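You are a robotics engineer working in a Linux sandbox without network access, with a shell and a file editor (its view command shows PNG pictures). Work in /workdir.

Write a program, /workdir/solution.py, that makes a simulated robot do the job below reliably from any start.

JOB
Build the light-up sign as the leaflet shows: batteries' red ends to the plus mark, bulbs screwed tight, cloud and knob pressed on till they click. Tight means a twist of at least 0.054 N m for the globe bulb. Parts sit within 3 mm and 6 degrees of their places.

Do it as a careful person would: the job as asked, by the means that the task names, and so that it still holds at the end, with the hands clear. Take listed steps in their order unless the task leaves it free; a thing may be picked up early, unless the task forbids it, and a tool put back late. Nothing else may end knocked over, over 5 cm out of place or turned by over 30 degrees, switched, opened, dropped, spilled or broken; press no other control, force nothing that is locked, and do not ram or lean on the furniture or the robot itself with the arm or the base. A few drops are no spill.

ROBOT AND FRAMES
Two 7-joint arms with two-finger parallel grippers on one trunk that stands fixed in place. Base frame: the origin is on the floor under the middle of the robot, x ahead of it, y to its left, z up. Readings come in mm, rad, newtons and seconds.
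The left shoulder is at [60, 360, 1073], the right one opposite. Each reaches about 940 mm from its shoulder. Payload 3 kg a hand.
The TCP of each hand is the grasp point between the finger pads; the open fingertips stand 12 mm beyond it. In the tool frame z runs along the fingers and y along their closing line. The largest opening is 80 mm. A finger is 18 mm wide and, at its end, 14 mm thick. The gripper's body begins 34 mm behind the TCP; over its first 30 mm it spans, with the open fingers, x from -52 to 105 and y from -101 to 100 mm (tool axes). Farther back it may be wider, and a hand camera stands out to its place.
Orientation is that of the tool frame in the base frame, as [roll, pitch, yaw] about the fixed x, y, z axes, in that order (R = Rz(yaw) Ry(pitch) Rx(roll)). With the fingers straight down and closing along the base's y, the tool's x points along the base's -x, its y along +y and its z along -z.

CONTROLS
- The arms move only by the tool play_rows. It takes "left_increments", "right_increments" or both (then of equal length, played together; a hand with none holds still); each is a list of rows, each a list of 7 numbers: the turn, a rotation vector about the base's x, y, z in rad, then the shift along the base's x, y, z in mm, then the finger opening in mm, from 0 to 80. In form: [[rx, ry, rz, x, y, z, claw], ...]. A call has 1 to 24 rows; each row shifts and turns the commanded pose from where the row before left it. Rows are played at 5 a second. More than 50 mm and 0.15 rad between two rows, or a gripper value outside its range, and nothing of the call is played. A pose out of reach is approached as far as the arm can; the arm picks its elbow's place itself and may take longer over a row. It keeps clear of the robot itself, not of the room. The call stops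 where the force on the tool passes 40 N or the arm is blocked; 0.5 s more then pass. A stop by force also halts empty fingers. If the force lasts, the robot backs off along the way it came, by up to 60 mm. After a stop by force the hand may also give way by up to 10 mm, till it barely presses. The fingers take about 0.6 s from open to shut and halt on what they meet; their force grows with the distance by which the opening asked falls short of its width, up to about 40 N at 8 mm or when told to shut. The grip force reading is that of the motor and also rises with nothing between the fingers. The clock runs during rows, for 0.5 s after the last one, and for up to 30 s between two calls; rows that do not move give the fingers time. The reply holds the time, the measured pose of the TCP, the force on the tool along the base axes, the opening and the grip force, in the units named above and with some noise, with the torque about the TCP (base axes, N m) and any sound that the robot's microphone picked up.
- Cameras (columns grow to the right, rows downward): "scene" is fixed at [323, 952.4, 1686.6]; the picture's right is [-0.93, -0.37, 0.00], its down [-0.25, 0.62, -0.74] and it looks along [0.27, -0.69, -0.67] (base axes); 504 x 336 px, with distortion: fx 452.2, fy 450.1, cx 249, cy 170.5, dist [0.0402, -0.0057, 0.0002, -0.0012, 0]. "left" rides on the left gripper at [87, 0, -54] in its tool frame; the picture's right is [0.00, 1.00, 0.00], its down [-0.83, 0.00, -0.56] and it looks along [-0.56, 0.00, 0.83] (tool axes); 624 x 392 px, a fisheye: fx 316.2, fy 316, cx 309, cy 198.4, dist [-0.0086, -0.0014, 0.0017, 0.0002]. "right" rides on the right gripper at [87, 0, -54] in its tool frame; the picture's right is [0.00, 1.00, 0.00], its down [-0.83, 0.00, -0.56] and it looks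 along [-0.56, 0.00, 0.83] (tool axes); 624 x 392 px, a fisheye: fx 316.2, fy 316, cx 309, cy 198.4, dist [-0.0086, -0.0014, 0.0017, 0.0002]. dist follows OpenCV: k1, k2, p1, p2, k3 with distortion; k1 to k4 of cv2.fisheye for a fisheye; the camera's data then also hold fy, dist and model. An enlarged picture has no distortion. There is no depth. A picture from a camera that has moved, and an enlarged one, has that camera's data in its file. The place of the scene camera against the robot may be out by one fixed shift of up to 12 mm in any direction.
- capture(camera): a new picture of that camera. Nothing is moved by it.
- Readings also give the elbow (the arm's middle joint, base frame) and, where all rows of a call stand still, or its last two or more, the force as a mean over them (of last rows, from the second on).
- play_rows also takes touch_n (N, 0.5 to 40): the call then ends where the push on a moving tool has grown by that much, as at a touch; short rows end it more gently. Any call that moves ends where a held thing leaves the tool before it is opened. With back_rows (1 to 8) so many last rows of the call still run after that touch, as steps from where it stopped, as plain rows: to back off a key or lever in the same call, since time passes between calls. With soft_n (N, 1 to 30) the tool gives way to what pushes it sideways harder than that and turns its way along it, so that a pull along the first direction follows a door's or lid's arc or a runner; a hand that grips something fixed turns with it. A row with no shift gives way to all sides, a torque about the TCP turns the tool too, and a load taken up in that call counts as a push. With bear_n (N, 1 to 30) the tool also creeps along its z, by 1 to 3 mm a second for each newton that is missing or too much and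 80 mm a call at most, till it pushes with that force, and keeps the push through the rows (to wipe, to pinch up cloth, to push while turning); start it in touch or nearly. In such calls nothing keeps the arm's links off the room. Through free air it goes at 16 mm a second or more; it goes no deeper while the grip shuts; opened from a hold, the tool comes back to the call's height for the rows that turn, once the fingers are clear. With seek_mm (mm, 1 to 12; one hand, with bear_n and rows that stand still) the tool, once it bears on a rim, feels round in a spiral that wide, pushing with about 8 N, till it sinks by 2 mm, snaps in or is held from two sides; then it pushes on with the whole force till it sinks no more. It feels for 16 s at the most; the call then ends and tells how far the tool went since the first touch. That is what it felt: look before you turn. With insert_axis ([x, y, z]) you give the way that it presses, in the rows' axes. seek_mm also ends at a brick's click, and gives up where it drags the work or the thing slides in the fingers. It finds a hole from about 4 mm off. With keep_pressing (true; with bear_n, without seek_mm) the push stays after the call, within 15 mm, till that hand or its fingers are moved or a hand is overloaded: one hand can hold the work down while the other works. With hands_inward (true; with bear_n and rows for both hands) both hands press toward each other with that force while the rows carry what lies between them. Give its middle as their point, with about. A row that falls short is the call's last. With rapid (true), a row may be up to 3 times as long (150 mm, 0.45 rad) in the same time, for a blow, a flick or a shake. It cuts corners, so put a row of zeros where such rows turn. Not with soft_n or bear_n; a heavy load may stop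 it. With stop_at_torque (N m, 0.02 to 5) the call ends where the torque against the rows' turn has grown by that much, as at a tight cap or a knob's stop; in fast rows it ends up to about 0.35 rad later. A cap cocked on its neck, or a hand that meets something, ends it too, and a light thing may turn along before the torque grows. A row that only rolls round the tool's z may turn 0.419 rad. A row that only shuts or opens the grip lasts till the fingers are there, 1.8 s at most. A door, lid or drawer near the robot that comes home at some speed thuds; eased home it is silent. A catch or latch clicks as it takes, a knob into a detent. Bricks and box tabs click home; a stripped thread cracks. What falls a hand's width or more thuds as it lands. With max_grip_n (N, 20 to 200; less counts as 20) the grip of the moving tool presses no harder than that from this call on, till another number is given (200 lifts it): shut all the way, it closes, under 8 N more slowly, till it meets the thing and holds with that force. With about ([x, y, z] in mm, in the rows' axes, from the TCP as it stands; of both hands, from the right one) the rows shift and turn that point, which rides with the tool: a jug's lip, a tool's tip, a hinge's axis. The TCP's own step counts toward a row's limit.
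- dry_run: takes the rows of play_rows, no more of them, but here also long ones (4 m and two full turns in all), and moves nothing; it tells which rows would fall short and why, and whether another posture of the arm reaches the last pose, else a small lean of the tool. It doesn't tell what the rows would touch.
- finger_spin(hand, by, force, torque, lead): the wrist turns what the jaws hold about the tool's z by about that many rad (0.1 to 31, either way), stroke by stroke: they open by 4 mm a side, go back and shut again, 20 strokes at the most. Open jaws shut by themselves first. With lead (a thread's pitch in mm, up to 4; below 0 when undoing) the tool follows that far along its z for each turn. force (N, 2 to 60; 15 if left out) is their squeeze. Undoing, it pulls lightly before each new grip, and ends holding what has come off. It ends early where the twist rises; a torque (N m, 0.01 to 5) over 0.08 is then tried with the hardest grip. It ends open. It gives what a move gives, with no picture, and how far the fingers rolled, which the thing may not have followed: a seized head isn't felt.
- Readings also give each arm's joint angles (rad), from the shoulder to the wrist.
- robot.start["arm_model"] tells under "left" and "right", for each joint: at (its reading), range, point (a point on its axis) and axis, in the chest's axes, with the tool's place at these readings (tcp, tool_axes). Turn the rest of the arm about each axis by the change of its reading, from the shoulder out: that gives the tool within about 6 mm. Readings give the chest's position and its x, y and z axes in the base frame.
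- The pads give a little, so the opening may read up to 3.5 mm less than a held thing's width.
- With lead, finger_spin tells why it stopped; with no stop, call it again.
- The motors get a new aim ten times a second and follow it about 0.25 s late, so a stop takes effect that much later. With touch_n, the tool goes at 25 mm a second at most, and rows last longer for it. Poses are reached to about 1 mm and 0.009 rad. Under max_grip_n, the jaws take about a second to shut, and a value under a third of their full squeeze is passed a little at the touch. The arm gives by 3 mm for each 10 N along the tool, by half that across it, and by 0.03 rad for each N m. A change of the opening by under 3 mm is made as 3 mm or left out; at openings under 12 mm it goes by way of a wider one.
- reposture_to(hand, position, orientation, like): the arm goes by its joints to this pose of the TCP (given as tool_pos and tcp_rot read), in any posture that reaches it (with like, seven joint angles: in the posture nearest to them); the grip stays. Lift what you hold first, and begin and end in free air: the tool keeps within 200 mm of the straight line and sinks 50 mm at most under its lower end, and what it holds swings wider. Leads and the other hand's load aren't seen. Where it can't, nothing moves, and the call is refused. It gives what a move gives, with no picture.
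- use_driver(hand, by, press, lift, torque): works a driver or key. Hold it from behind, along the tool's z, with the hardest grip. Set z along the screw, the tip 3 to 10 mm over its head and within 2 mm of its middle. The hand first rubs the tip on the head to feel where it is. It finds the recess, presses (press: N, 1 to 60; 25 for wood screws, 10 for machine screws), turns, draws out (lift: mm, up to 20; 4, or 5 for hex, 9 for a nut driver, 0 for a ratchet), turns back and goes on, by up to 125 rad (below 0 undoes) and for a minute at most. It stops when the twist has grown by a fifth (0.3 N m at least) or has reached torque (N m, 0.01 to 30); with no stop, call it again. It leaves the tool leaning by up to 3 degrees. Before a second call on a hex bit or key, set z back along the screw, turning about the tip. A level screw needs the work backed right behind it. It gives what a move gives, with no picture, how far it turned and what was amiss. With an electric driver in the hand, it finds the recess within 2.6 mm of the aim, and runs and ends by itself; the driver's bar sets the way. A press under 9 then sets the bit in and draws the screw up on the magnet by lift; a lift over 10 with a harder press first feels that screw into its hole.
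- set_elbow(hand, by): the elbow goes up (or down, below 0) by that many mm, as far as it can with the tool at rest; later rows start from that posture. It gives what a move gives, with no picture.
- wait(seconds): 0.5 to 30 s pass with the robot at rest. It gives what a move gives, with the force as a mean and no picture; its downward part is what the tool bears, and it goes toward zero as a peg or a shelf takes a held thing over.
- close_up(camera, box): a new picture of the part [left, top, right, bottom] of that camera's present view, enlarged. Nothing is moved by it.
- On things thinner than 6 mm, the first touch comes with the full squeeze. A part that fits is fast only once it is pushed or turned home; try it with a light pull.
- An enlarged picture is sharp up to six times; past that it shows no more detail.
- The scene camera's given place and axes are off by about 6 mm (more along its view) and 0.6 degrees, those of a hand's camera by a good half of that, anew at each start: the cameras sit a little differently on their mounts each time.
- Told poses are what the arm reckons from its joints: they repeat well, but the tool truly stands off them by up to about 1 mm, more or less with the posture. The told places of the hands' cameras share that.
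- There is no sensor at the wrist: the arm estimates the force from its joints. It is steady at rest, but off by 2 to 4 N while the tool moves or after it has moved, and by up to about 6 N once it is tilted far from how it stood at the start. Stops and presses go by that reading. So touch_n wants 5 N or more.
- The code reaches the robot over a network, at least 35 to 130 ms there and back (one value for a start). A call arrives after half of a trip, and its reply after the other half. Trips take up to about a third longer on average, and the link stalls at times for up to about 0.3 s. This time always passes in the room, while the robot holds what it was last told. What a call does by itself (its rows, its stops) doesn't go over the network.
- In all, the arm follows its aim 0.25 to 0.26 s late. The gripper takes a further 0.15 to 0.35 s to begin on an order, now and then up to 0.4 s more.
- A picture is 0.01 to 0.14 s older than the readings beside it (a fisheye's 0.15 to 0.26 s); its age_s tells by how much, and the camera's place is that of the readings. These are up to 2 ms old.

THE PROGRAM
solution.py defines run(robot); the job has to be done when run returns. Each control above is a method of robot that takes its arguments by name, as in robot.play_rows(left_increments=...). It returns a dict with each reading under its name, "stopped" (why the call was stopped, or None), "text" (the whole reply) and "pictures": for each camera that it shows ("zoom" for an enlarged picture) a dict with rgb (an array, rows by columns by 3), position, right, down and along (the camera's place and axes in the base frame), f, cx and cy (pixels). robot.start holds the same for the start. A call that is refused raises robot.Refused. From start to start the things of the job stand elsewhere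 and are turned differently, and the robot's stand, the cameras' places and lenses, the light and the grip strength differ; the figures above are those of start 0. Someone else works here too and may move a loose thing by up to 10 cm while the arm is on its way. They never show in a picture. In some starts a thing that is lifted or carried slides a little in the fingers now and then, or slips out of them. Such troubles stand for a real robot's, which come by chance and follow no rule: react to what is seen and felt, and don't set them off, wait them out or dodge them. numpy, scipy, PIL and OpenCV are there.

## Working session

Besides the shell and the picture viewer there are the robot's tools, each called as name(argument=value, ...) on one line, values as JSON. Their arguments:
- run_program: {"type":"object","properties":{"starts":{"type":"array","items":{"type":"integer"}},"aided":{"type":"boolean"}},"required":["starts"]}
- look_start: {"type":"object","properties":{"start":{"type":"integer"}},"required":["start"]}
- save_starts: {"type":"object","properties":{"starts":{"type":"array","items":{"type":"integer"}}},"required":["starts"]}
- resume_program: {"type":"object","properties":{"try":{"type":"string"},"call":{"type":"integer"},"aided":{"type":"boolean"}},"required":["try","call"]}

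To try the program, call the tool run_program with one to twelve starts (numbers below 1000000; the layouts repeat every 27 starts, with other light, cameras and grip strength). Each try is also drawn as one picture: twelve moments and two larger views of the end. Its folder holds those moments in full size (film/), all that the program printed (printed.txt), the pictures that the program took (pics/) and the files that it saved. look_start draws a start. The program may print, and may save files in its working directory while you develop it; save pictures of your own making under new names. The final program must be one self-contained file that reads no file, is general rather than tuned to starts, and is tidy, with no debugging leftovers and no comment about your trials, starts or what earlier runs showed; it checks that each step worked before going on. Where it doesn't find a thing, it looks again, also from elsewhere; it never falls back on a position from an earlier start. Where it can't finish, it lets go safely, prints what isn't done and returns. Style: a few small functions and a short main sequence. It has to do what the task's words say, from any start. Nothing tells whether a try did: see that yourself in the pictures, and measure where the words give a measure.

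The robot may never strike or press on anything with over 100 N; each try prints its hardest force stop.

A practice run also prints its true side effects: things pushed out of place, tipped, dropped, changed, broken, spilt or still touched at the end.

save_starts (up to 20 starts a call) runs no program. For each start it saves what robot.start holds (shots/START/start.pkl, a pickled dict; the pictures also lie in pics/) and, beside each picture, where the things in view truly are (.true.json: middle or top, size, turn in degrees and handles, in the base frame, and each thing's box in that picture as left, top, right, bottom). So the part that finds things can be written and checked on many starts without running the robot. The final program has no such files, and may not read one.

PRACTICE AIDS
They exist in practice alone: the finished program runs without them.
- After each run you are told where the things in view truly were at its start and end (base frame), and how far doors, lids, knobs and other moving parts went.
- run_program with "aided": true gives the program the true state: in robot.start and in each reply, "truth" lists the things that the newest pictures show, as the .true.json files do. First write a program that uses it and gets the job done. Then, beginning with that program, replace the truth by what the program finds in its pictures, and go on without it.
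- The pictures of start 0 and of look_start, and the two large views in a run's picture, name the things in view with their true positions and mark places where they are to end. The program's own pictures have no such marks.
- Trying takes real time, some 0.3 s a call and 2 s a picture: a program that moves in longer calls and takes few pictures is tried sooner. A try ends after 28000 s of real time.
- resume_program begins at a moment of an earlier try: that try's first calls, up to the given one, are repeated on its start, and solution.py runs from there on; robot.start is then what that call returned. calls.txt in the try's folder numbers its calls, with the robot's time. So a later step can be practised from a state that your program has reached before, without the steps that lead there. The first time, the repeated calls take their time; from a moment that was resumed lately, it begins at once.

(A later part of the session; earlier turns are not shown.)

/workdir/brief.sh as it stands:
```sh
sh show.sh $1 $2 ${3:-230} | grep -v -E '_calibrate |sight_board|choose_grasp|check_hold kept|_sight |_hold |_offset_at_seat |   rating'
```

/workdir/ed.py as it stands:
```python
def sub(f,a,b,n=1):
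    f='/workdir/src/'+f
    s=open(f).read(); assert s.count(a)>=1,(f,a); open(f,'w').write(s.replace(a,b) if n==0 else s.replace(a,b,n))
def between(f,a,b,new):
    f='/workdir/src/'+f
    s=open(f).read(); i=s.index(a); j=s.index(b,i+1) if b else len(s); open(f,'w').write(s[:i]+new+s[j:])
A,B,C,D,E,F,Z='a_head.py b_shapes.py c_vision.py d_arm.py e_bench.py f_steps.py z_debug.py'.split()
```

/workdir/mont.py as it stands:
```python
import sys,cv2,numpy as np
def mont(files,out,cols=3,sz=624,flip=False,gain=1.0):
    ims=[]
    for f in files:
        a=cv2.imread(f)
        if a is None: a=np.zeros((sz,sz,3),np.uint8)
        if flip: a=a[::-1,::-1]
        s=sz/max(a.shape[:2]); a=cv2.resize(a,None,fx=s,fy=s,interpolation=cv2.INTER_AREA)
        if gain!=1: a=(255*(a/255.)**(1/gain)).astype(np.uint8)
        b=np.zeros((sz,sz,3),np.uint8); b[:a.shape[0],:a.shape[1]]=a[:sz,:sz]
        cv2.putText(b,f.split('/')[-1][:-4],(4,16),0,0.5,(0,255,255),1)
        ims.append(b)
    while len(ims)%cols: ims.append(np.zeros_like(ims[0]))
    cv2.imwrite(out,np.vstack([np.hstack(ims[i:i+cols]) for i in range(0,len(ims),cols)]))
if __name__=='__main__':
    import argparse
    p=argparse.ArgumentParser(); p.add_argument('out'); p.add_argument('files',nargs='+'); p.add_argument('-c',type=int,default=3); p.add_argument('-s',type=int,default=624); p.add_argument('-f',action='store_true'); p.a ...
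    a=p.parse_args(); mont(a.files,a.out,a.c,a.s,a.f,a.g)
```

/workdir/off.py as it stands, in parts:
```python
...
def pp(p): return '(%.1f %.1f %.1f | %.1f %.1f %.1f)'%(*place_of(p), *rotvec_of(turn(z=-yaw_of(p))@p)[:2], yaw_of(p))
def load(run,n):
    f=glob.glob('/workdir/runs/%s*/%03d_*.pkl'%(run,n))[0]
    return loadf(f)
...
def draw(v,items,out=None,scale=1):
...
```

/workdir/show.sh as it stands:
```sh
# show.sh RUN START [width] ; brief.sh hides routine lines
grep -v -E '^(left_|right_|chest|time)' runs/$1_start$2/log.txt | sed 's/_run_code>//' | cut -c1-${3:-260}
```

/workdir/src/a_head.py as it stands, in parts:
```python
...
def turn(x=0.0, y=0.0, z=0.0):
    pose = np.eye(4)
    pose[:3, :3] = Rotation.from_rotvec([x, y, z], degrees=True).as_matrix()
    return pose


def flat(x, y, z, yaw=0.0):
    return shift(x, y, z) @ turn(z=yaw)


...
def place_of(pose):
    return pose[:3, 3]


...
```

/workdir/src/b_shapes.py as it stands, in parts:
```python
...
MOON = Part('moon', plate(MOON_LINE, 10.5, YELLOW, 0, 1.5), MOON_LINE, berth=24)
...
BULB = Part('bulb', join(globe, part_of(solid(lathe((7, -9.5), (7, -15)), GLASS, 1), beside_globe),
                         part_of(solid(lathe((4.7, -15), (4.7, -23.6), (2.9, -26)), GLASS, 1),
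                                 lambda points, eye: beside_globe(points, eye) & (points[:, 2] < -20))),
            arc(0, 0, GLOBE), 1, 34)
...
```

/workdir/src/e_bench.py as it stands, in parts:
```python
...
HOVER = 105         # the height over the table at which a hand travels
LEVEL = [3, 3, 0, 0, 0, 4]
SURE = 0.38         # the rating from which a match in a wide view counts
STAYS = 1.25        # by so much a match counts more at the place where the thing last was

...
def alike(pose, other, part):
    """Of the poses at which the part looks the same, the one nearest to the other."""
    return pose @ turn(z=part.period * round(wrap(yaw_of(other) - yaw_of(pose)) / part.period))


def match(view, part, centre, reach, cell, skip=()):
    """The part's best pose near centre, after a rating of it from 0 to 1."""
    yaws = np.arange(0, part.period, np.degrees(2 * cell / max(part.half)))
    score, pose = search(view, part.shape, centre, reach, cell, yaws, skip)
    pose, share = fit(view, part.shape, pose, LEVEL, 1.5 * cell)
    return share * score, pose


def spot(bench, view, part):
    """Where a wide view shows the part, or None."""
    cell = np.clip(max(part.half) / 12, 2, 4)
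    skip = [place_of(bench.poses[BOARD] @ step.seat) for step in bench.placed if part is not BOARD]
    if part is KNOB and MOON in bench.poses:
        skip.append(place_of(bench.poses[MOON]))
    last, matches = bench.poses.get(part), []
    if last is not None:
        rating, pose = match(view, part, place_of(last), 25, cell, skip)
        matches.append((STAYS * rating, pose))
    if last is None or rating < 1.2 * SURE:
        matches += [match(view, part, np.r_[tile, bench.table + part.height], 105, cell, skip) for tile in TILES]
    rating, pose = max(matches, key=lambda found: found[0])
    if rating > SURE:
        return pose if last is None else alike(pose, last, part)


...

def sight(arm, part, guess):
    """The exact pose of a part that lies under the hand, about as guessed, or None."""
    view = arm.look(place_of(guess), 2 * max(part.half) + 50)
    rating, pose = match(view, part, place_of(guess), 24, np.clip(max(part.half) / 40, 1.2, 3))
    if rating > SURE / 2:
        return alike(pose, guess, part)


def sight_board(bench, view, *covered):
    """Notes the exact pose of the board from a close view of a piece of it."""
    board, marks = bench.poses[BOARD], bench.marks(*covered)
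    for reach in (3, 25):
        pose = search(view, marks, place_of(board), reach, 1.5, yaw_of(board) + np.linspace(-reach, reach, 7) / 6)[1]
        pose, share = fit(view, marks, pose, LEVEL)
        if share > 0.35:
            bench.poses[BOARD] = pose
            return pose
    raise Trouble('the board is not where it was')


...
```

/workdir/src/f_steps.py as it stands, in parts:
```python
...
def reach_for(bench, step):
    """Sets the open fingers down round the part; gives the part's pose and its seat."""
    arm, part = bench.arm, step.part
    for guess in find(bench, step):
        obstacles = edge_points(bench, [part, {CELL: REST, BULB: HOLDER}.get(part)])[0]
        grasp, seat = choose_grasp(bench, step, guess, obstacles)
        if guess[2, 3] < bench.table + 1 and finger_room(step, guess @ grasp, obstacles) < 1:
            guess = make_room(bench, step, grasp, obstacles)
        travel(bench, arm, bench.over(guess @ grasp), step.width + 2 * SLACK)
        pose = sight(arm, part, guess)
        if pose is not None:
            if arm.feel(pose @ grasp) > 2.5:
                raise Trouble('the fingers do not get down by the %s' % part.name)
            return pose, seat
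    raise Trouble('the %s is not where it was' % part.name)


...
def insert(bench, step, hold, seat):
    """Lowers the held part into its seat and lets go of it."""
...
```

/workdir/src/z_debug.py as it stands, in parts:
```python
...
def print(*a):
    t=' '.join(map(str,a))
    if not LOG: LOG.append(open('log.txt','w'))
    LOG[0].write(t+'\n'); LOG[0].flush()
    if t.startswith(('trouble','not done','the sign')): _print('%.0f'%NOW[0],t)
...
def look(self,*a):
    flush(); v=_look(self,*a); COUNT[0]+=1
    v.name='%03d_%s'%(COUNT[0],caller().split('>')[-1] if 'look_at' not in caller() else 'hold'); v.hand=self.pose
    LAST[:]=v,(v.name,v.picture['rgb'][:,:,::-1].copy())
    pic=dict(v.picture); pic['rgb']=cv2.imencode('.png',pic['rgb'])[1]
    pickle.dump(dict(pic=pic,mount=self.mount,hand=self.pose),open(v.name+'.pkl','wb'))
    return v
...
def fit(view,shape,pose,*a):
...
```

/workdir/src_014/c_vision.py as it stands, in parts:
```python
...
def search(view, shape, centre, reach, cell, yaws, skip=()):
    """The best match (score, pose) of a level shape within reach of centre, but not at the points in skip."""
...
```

View /workdir/runs/019_start115/film.png

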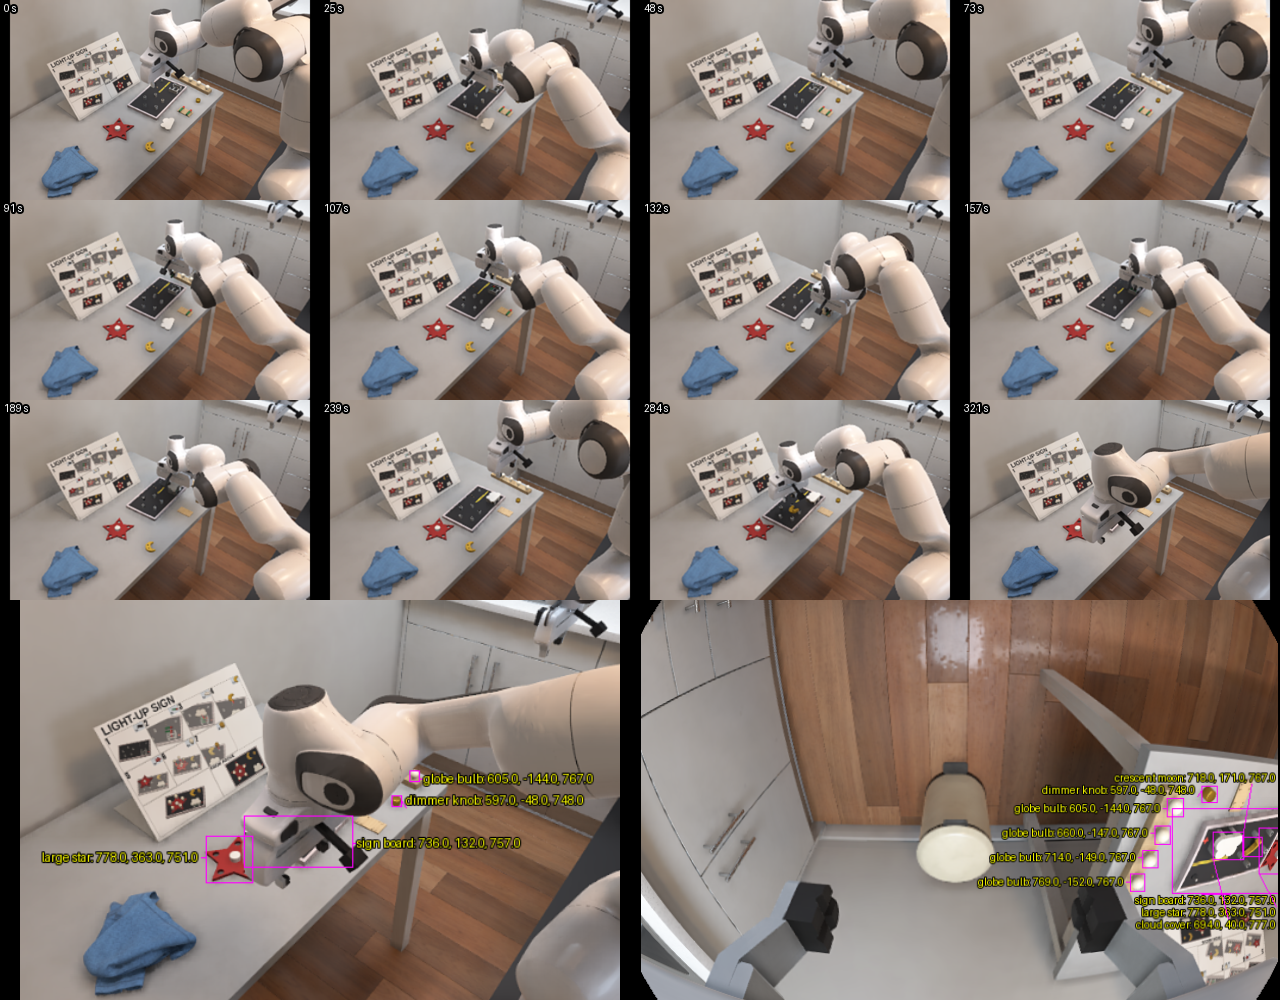

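```bash
cd /workdir && ls runs/019_start115 | grep jpg | tail -14; python3 mont.py /tmp/m.png runs/019_start115/033_*.jpg runs/019_start115/034_*.jpg runs/019_start115/036_*.jpg runs/019_start115/038_*.jpg -c 2 -s 640; grep -n "slipped\|left the tool" runs/0{14,15,16,17,18,19}_start*/log.txt | cut -c1-220
```

```text
029_slide.jpg
030_survey.jpg
031_sight.jpg
032_hold.jpg
033_survey.jpg
034_sight.jpg
035_survey.jpg
036_sight.jpg
037_survey.jpg
038_sight.jpg
039_survey.jpg
040_survey.jpg
041_survey.jpg
042_survey.jpg
runs/016_start29/log.txt:50:   137.3 insert>travel>move (597.1 211.8 822.6 | 0.1 -0.0 -76.1) F[ 0.   0.1 -0.5] op 40.2: stopped in row 5 (left hand): the held thing left the tool; the commanded pose is now the measured o
runs/016_start29/log.txt:51:trouble: the part slipped out of the fingers
runs/016_start38/log.txt:89:   274.9 insert>travel>move (784.2 344.6 830.3 | -0.2 -0.0 -61.0) F[-0.7  0.1  0. ] op 0.0: stopped in row 5 (left hand): the held thing left the tool; the commanded pose is now the measured o
runs/016_start38/log.txt:90:trouble: the part slipped out of the fingers
runs/018_start64/log.txt:85:   255.7 carry>travel>move (783.8 338.2 820.8 | 0.2 32.0 -94.2) F[-0.3 -0.2  0.9] op 0.0: stopped in row 5 (left hand): the held thing left the tool; the commanded pose is now the measured one
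runs/018_start64/log.txt:86:trouble: the part slipped out of the fingers
runs/019_start115/log.txt:74:   258.4 insert>travel>move (754.7 131.9 862.9 | 0.2 0.1 -3.2) F[-0.4  1.3  0.6] op 0.0: stopped in row 8 (left hand): the held thing left the tool; the commanded pose is now the measured one
runs/019_start115/log.txt:75:trouble: the part slipped out of the fingers
runs/019_start121/log.txt:91:   282.2 insert>travel>move (799.4 380.0 843.3 | -0.0 -0.3 -63.9) F[-0.4  0.7  0.2] op 0.0: stopped in row 6 (left hand): the held thing left the tool; the commanded pose is now the measured 
runs/019_start121/log.txt:92:trouble: the part slipped out of the fingersgrep: runs/014_start*/log.txt: No such file or directory
grep: runs/015_start*/log.txt: No such file or directory
```

View /tmp/m.png

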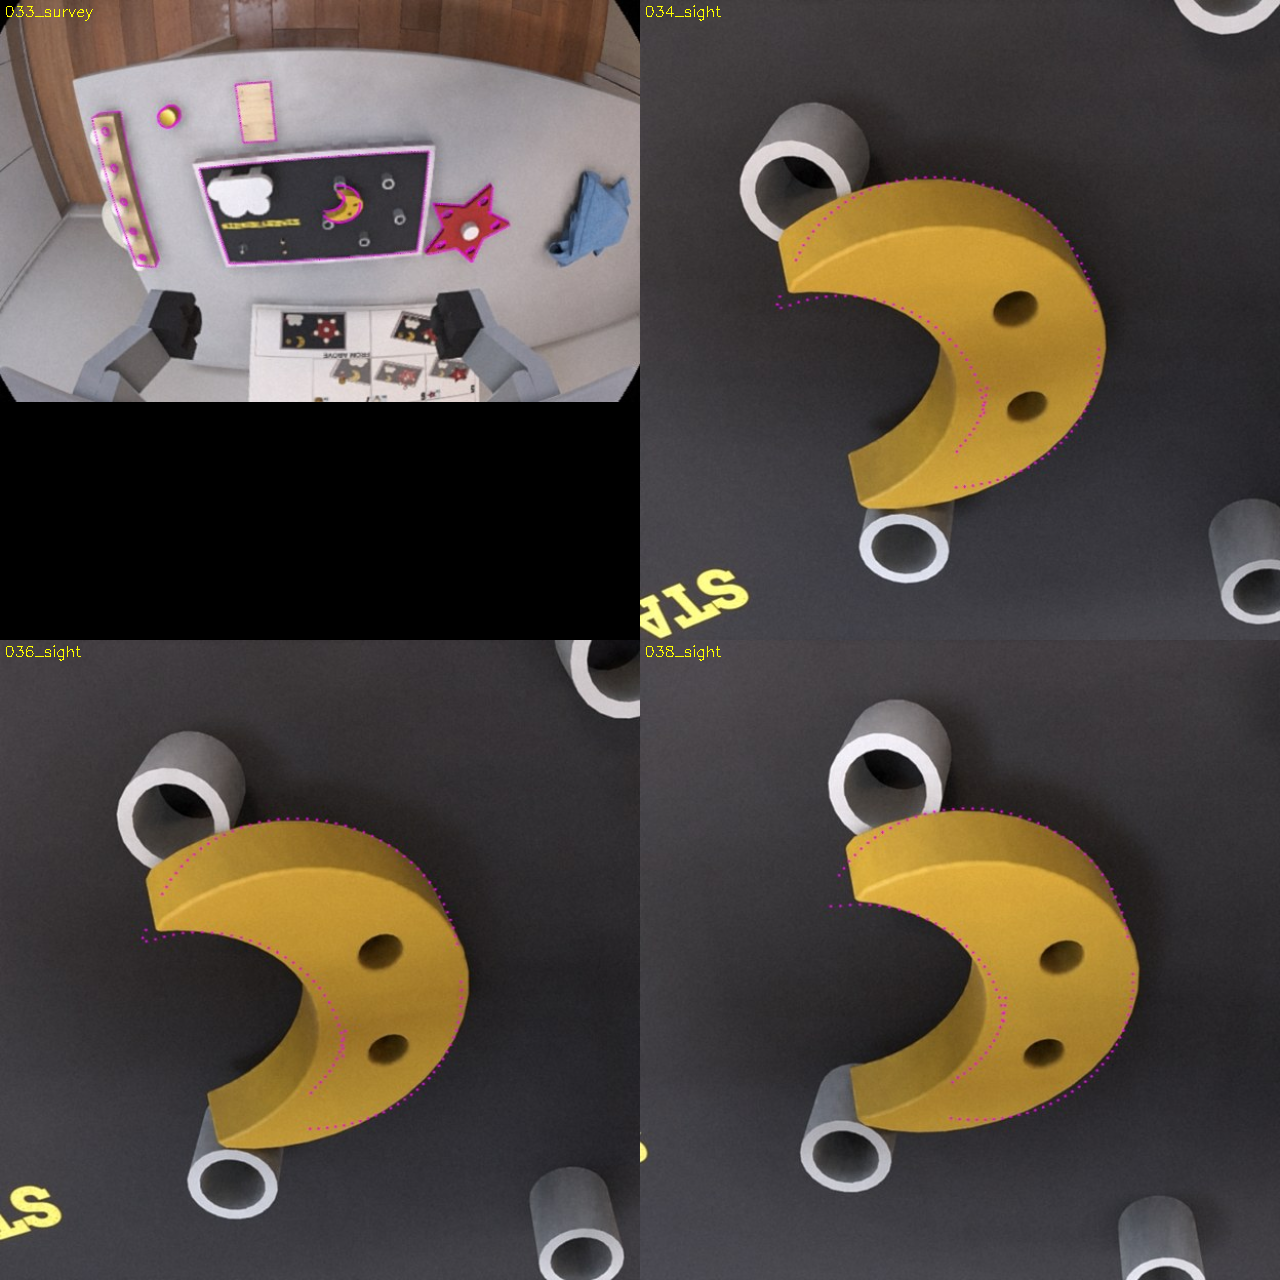

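```bash
cd /workdir && for s in 111 112; do echo == $s; sh show.sh 019 $s 230 | tail -22 | grep -v ratings; done; for s in 116 121; do echo == $s; sh show.sh 019 $s 260 | grep -B3 -A3 -E "40 N|force on the tool pass|passed" | grep -v ratings; done
```

```text
== 111
1079.1 offset_at_seat 0.59 [0.2s]
   1089.1 fit_part>press (822.2 173.0 786.5 | -0.0 0.1 -93.2) F[-1.5  1.  18.3] op 0.0: heard: snap
1089.1 press z 11.6 F [-1.5, 1.0, 18.3] [0.0s]
1094.4 survey board(775 286 -93) holder(622 -55 92) rest(597 103 87) [0.4s]
1094.4 best_stand bulb holder (621.9 -55.0 740.6 | 0.0 0.0 91.9) -> (742.3 -145.3 740.6 | 0.0 0.0 92.0) cost 0.2 [0.0s]
1129.1 survey board(775 286 -93) holder(742 -146 92) rest(597 103 87) [0.5s]
1131.2 survey board(775 286 -93) holder(742 -146 92) rest(597 103 87) [0.4s]
1131.2 best_stand board (774.7 286.3 740.6 | 0.0 0.0 -92.9) -> (796.3 39.0 740.6 | 0.0 0.0 -92.9) cost 23.4 [0.1s]
   095_slide slide_back>slide>sight_board 0.87 (774.4 287.7 740.6 | 0.0 0.0 -93.0) d (0.1 -0.2 0.0 | 0.0 0.0 -0.0)
1162.6 survey board(795 56 -92) holder(742 -146 92) rest(598 103 87) [0.4s]
trouble: the board is not back in its place
1164.7 survey board(795 56 -92) holder(742 -146 92) rest(597 103 87) [0.5s]
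1164.7 best_stand board (794.9 56.2 740.6 | 0.0 0.0 -92.3) -> (796.0 39.6 740.6 | 0.0 0.0 -92.3) cost 7.7 [0.1s]
   098_slide slide_back>slide>sight_board 0.87 (796.3 58.7 740.6 | 0.0 0.0 -92.2) d (0.5 -0.0 0.0 | 0.0 0.0 -0.1)
1185.7 survey board(795 41 -92) holder(742 -146 92) rest(597 103 87) [0.4s]
the sign is built
== 112
1037.0 insert knob at (0.7 0.4 1.9 | -0.9 -0.8 0.1) [0.3s]
   085_offset_at_seat place>offset_at_seat>sight_board 1.00 (733.6 196.3 740.2 | 0.0 0.0 -84.4) d (-0.2 -1.2 0.0 | 0.0 0.0 0.3)
   085_offset_at_seat fit_part>place>offset_at_seat 0.97 (796.5 89.5 758.7 | 0.0 0.0 -84.4) d (-0.4 0.3 0.0 | 0.0 0.0 0.0)
1040.3 offset_at_seat 0.53 [0.2s]
   1052.1 fit_part>press (797.8 88.6 786.4 | -0.0 -0.1 -84.7) F[-0.3  0.5 23.5] op 0.0: heard: snap
1052.1 press z 11.9 F [-0.3, 0.5, 23.5] [0.0s]
1058.7 survey board(732 196 -84) holder(665 -66 122) rest(613 57 103) [0.4s]
1058.7 best_stand bulb holder (664.7 -66.0 740.2 | 0.0 0.0 121.6) -> (783.5 -116.8 740.2 | 0.0 0.0 91.9) cost 0.1 [0.1s]
1093.2 survey board(732 196 -84) holder(784 -116 92) rest(613 57 103) [0.4s]
1095.3 survey board(733 196 -84) holder(784 -116 92) rest(613 57 103) [0.4s]
1095.3 best_stand board (732.5 196.0 740.2 | 0.0 0.0 -84.4) -> (777.9 60.8 740.2 | 0.0 0.0 -88.6) cost 4.4 [0.0s]
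   089_slide slide_back>slide>sight_board 0.85 (733.4 197.1 740.2 | 0.0 0.0 -84.4) d (-1.1 -0.5 0.0 | 0.0 0.0 0.1)
1122.5 survey board(773 83 -83) holder(784 -116 92) rest(612 57 103) [0.4s]
trouble: the board is not back in its place
1124.7 survey board(773 83 -83) holder(784 -116 92) rest(613 57 103) [0.4s]
1124.7 best_stand board (773.5 82.6 740.2 | 0.0 0.0 -82.9) -> (773.9 79.2 740.2 | 0.0 0.0 -83.1) cost 1.6 [0.1s]
the sign is built
== 116
1099.3 best_stand board (751.1 212.2 740.2 | 0.0 0.0 -92.3) -> (798.6 59.7 740.2 | 0.0 0.0 -92.3) cost 8.1 [0.1s]
   091_slide slide_back>slide>sight_board 0.88 (752.2 212.5 740.2 | 0.0 0.0 -92.3) d (-0.3 -0.4 0.0 | 0.0 0.0 0.0)
   1111.8 slide>feel>move (667.5 185.6 766.5 | 0.3 -0.0 -91.8) F[-1.4 -3.1  1.1] op 7.7: stopped in row 4 (left hand): the force on the tool passed its limit at 40 N (the readings are from after the stop); the commanded pose is now the measured one
   1117.3 slide>feel>move (701.5 79.6 766.3 | 0.1 0.1 -91.2) F[-3.   2.   0.2] op 7.7: stopped in row 24 (left hand): the force on the tool passed its limit at 40 N (the readings are from after the stop); the commanded pose is now the measured one
   1119.4 slide>feel>move (710.4 51.9 766.6 | 0.2 0.1 -91.5) F[-1.6  1.1  0.8] op 7.7: stopped in row 8 (left hand): the force on the tool passed its limit at 40 N (the readings are from after the stop); the commanded pose is now the measured one
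1128.7 survey board(799 64 -92) holder(704 -138 99) rest(616 41 100) [0.4s]
the sign is built
== 121
1095.9 best_stand board (748.9 210.8 740.1 | 0.0 0.0 -89.2) -> (793.6 48.6 740.1 | 0.0 0.0 -93.5) cost 1.4 [0.0s]
   094_slide slide_back>slide>sight_board 0.87 (749.2 212.5 740.1 | 0.0 0.0 -89.3) d (-0.2 0.3 0.0 | 0.0 0.0 -0.3)
   1109.9 slide>feel>move (684.7 113.7 765.9 | 0.1 0.4 -89.9) F[-0.2 -0.5 -2.4] op 8.2: stopped in row 19 (left hand): the force on the tool passed its limit at 40 N (the readings are from after the stop); the commanded pose is now the measured one
1123.0 survey board(793 63 -92) holder(696 -123 85) rest(617 70 92) [0.5s]
the sign is built
```

```bash
cd /workdir && for f in runs/01[6-9]_start*/log.txt; do grep -H -E "SLID|left the tool|not well" $f -B4 | grep -E "take [a-z]+ hold|SLID|left the tool|not well" | sed 's/runs.//; s/.log.txt//' | cut -c1-135; done
```

```text
016_start29-135.8 take cloud hold (4.4 1.1 -17.5 | -0.0 -0.1 1.0) op 50.1 [0.1s]
016_start29:   137.3 insert>travel>move (597.1 211.8 822.6 | 0.1 -0.0 -76.1) F[ 0.   0.1 -0.5] op 40.2: stopped in row 5 (left hand): t
016_start31:trouble: the moon is not well in the fingers
016_start35-327.2 take bulb hold (-0.9 -0.1 -4.1 | -0.0 0.0 -164.8) op 23.0 [0.1s]
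016_start35:332.8 check_hold SLID (0.0 0.2 -1.7 | -0.2 0.1 -0.0) [0.1s]
016_start35-747.4 take bulb hold (0.5 0.1 -4.5 | 0.0 -0.0 -165.2) op 23.0 [0.1s]
016_start35:754.1 check_hold SLID (0.0 0.1 -2.7 | -0.0 0.5 -0.0) [0.1s]
016_start38-273.2 take star hold (0.9 -0.4 -22.0 | -0.2 -0.1 126.1) op 24.3 [0.1s]
016_start38:   274.9 insert>travel>move (784.2 344.6 830.3 | -0.2 -0.0 -61.0) F[-0.7  0.1  0. ] op 0.0: stopped in row 5 (left hand): t
016_start40:trouble: the moon is not well in the fingers
016_start40-694.8 take bulb hold (0.1 0.2 -3.7 | 0.1 -0.0 -165.0) op 23.1 [0.1s]
016_start40:701.0 check_hold SLID (0.0 0.1 -2.4 | 0.2 0.5 0.0) [0.1s]
016_start54-239.2 take moon hold (1.9 13.9 -16.2 | -11.9 -0.4 88.4) op 23.4 [0.1s]
016_start54:244.5 check_hold SLID (0.0 -0.4 -1.4 | -0.9 2.8 -1.6) [0.1s]
016_start54-483.6 take bulb hold (-0.2 0.4 -4.0 | 0.2 -0.1 164.9) op 23.1 [0.1s]
016_start54:489.4 check_hold SLID (0.0 -0.4 -3.3 | 0.2 0.7 -0.0) [0.1s]
017_start37:trouble: the moon is not well in the fingers
017_start37-270.1 take moon hold (1.4 14.0 -15.6 | -11.9 -0.3 88.6) op 23.2 [0.1s]
017_start37:275.2 check_hold SLID (0.0 -0.2 -1.5 | 0.2 5.2 -1.9) [0.1s]
017_start60:trouble: the star is not well in the fingers
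017_start81:trouble: the battery is not well in the fingers
017_start86:trouble: the star is not well in the fingers
018_start58:trouble: the moon is not well in the fingers
018_start64-254.3 take star hold (7.6 -0.1 -26.8 | -9.6 30.6 162.1) op 23.0 [0.1s]
018_start64:   255.7 carry>travel>move (783.8 338.2 820.8 | 0.2 32.0 -94.2) F[-0.3 -0.2  0.9] op 0.0: stopped in row 5 (left hand): the
019_start109:trouble: the cloud is not well in the fingers
019_start111:trouble: the star is not well in the fingers
019_start114:trouble: the star is not well in the fingers
019_start115-253.9 take moon hold (0.2 -13.5 -15.0 | 0.0 -0.1 -90.2) op 23.3 [0.1s]
019_start115:   258.4 insert>travel>move (754.7 131.9 862.9 | 0.2 0.1 -3.2) F[-0.4  1.3  0.6] op 0.0: stopped in row 8 (left hand): the
019_start117:trouble: the star is not well in the fingers
019_start121-242.6 take moon hold (2.0 14.0 -16.1 | -12.1 0.3 89.6) op 23.2 [0.1s]
019_start121:247.4 check_hold SLID (0.0 -0.4 -0.8 | 0.7 2.9 -2.1) [0.1s]
019_start121-280.4 take star hold (1.2 -0.1 -23.5 | 0.2 -0.2 125.9) op 23.9 [0.1s]
019_start121:   282.2 insert>travel>move (799.4 380.0 843.3 | -0.0 -0.3 -63.9) F[-0.4  0.7  0.2] op 0.0: stopped in row 6 (left hand): 
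```

```bash
cd /workdir && cat off.py src/y_inject.py && python3 - <<'E'
import glob,re,collections,numpy as np
R=collections.defaultdict(list)
for f in glob.glob('runs/01[69]_start*/log.txt'):
    L=open(f).read().split('\n')
    for a,b in zip(L,L[1:]):
        m=re.match(r'\s+rating (\w+) ([\d.]+)',b); s=re.search(r'match>match ([\d.]+)',a)
        if m and s: R[m[1]].append((float(m[2]),float(s[1])))
for k,v in R.items():
    v=np.array(v); print(k,len(v),'rating',np.sort(v[:,0])[:6],np.median(v[:,0]),'share',np.sort(v[:,1])[:6],np.median(v[:,1]))
E
```

```text
"""offline helpers: loads solution without the debug tail"""
import pickle, glob, numpy as np, cv2, sys, types
src=''.join(open('/workdir/src/'+f).read() for f in sorted(__import__('os').listdir('/workdir/src')) if f[0] in 'abcdefgh' and f.endswith('.py'))
S=types.ModuleType('S'); sys.modules['S']=S; exec(compile(src,'S','exec'),S.__dict__)
from S import *
np.set_printoptions(precision=2, suppress=True, linewidth=200)
def pp(p): return '(%.1f %.1f %.1f | %.1f %.1f %.1f)'%(*place_of(p), *rotvec_of(turn(z=-yaw_of(p))@p)[:2], yaw_of(p))
def load(run,n):
    f=glob.glob('/workdir/runs/%s*/%03d_*.pkl'%(run,n))[0]
    return loadf(f)
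def loadf(f):
    d=pickle.load(open(f,'rb')); d['pic']['rgb']=cv2.imdecode(d['pic']['rgb'],1)
    v=View(d['pic'],d['mount']); v.hand=d['hand']; v.name=f; return v
def draw(v,items,out=None,scale=1):
    im=cv2.resize(v.picture['rgb'][:,:,::-1],None,fx=scale,fy=scale,interpolation=cv2.INTER_CUBIC)
    for shape,pose in items:
        for u in v.project(apply(pose,outline_in(v,shape,pose)[0])):
            u=(u+.5)*scale-.5
            if abs(u).max()<4000: cv2.circle(im,(int(u[0]*16),int(u[1]*16)),12,(255,0,255),-1,cv2.LINE_AA,4)
    if out: cv2.imwrite(out,im)
    return im


# ---- fault injection (dev)
ONCE=set(); MODE=[None]
def once(k):
    if k in ONCE: return False
    ONCE.add(k); return True
_ch=check_hold; _oas=offset_at_seat; _prep=prepare; _fp=fit_part
def check_hold(arm,step,hold):
    if MODE[0]=='back' and once(('h',step.part)): raise Trouble('INJECTED hold %s'%step.part.name)
    return _ch(arm,step,hold)
def carry(bench,step,goal):
    pose,seat=reach_for(bench,step); arm=bench.arm; hold=take(arm,step,pose)
    g=goal(pose)@inverse(hold); travel(bench,arm,bench.over(g)); arm.feel(g); arm.grip(step.width+12)
def crowd(bench,step,room=-10):
    "carries the part near the board's rim and drags it till a finger no longer fits"
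    find(bench,step); arm=bench.arm; b=bench.poses[BOARD]
    if step.part is MOON: far,near=b@flat(-190-26,-45,0,180),b@flat(-150-26-7,-45,0,180)
    else: far,near=b@flat(-100,-90-26-30,0,0),b@flat(-100,-90-26-7,0,0)
    carry(bench,step,lambda p:far); survey(bench,step.part); st=bench.poses[step.part]; g=step.grasps[0]
    top=flat(*place_of(st@g)[:2],bench.table+18,yaw_of(st@g)); top=min(top,top@turn(z=180),key=arm.strain)
    travel(bench,arm,bench.over(top),0); arm.feel(top); arm.play([STILL]*3,bear_n=8); arm.move(near@inverse(st)@arm.pose,3,bear_n=8)
    print('trouble: crowded',step.part.name,pp(near))
def fit_part(bench,step):
    m=MODE[0]
    if m=='cell' and step is STEPS[0] and once('c'):
        carry(bench,step,lambda p: flat(bench.poses[REST][0,3]-30,bench.poses[REST][1,3]+60,bench.table+6,yaw_of(p)+15))
    if m in('star','star2') and step.part is STAR and once('c'):
        keep=step.grasps; step.grasps=[g for g in keep if tilt_of(g)>30]
        try: carry(bench,step,lambda p: flat(*((925,380) if m=='star' else (880,400)),bench.table,yaw_of(p)-(72 if m=='star' else 0)))
        finally: step.grasps=keep
    if m=='cloud' and step.part is CLOUD and once('c'): crowd(bench,step)
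    if m=='moon' and step.part is MOON and once('c'): crowd(bench,step)
    if m not in ('back','none') and step.part is BULB: print('trouble: (test ends)'); bench.done.append(step); return
    if m not in ('back','none') and step.part is KNOB: bench.done.append(step); return
    _fp(bench,step)
def prepare(bench):
    _prep(bench)
    x,y=place_of(bench.poses[BOARD])[:2]; hx=bench.poses[HOLDER][0,3]
    table={'back':(779,81,784),'cloud':(806,71,706),'cell':(825,69,717),'star':(785,77,802),'star2':(779,76,796),'moon':(766,85,691),'none':(771,62,733)}
    MODE[0]=min(table,key=lambda k:np.abs(np.array(table[k])-[x,y,hx]).sum()); print('trouble: mode',MODE[0])
battery 48 rating [0.74 0.74 0.74 0.74 0.74 0.74] 0.76 share [0.98 0.98 0.98 0.98 0.98 0.98] 0.98
cloud 26 rating [0.76 0.77 0.77 0.77 0.77 0.78] 0.78 share [0.96 0.98 0.99 1.   1.   1.  ] 1.0
moon 29 rating [0.34 0.35 0.37 0.83 0.83 0.83] 0.85 share [0.47 0.48 0.5  0.97 0.97 0.97] 0.99
star 28 rating [0.8 0.8 0.8 0.8 0.8 0.8] 0.81 share [0.97 0.97 0.97 0.97 0.97 0.97] 0.97
bulb 115 rating [0.34 0.34 0.35 0.36 0.36 0.36] 0.42 share [0.72 0.73 0.74 0.75 0.75 0.76] 0.83
knob 23 rating [0.79 0.8  0.8  0.81 0.81 0.81] 0.81 share [0.93 0.93 0.93 0.94 0.94 0.94] 0.94
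```

```bash
cd /workdir && rm -rf src_019 && cp -r src src_019 && python3 - <<'E'
from ed import *
# --- seeing a fallen part
sub(E,"""STAYS = 1.25 ""","""CLEAR = 0.68        # the rating that a level part reaches in a close view
STAYS = 1.25 """)
sub(E,"""LEVEL = [3, 3, 0, 0, 0, 4]
""","""LEVEL, ASKEW = [3, 3, 0, 0, 0, 4], [4, 4, 6, 12, 12, 8]
""")
between(E,"def sight(arm, part, guess):","def sight_board(",'''def sight(bench, part, guess):
    """The exact pose of a part that lies under the hand, about as guessed, or None."""
    view, cell = bench.arm.look(place_of(guess), 2 * max(part.half) + 50), np.clip(max(part.half) / 40, 1.2, 3)
    rating, pose = match(view, part, place_of(guess), 24, cell)
    if rating < CLEAR and part is not BULB:
        rating, pose = match_askew(view, part, guess, cell, bench.table + part.height + np.arange(0, 41, 10))
    if rating > SURE / 2:
        return alike(pose, guess, part)


''')
sub(E,"def spot(bench, view, part):",'''def match_askew(view, part, guess, cell, heights):
    """The like for a part that may have fallen on something, at any slant."""
    ray = place_of(guess) - view.eye
    levels = [match(view, part, view.eye + ray * (z - view.eye[2]) / ray[2], 24, cell)[1] for z in heights]
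    fits = [fit(view, part.shape, pose @ turn(*slant), ASKEW, 5)
            for pose in levels for slant in ((0, 0), (18, 0), (-18, 0), (0, 18), (0, -18))]
    pose, share = max(fits, key=lambda found: found[1])
    return share - 0.45, pose


def spot(bench, view, part):''')
sub(F,"sight(arm, part, guess)","sight(bench, part, guess)")
E
cat > /tmp/t.py <<'E'
import sys; sys.path.insert(0,'/workdir')
from off import *
import time
ims=[]
for n,g in ((34,(728,161,-113)),(36,(729,163,-105)),(38,(730,162,-92))):
    v=load('019_start115',n); t=time.time()
    r,p=match_askew(v,MOON,flat(g[0],g[1],741,g[2]),1.2,741+np.arange(0,41,10))
    print(n,r+.45,pp(p),time.time()-t)
    ims.append(cv2.resize(draw(v,[(MOON.shape,p)]),(420,420)))
cv2.imwrite('/tmp/m.png',np.hstack(ims))
v=load('019_start115',33)
for h in (0,14,22,30):
    print(h,[(round(r,2),pp(p)) for r,p in [match(v,MOON,np.array([735,190,741+h]),105,2.2)]])
E
python3 /tmp/t.py
```

```text
34 0.9310344827586207 (713.9 161.1 765.6 | -15.6 -15.3 -106.9) 2.28885555267334
36 0.9568965517241379 (714.6 162.1 765.4 | -15.7 -15.3 -101.3) 2.390336036682129
38 0.9482758620689655 (715.0 163.0 765.3 | -15.5 -14.9 -98.7) 2.2110061645507812
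0 [(np.float64(0.51), '(728.3 160.4 741.0 | 0.0 0.0 -109.3)')]
14 [(np.float64(0.49), '(717.7 159.1 755.0 | 0.0 0.0 -109.2)')]
22 [(np.float64(0.45), '(711.7 158.2 763.0 | 0.0 0.0 -107.9)')]
30 [(np.float64(0.42), '(705.7 156.9 771.0 | 0.0 0.0 -106.4)')]
```

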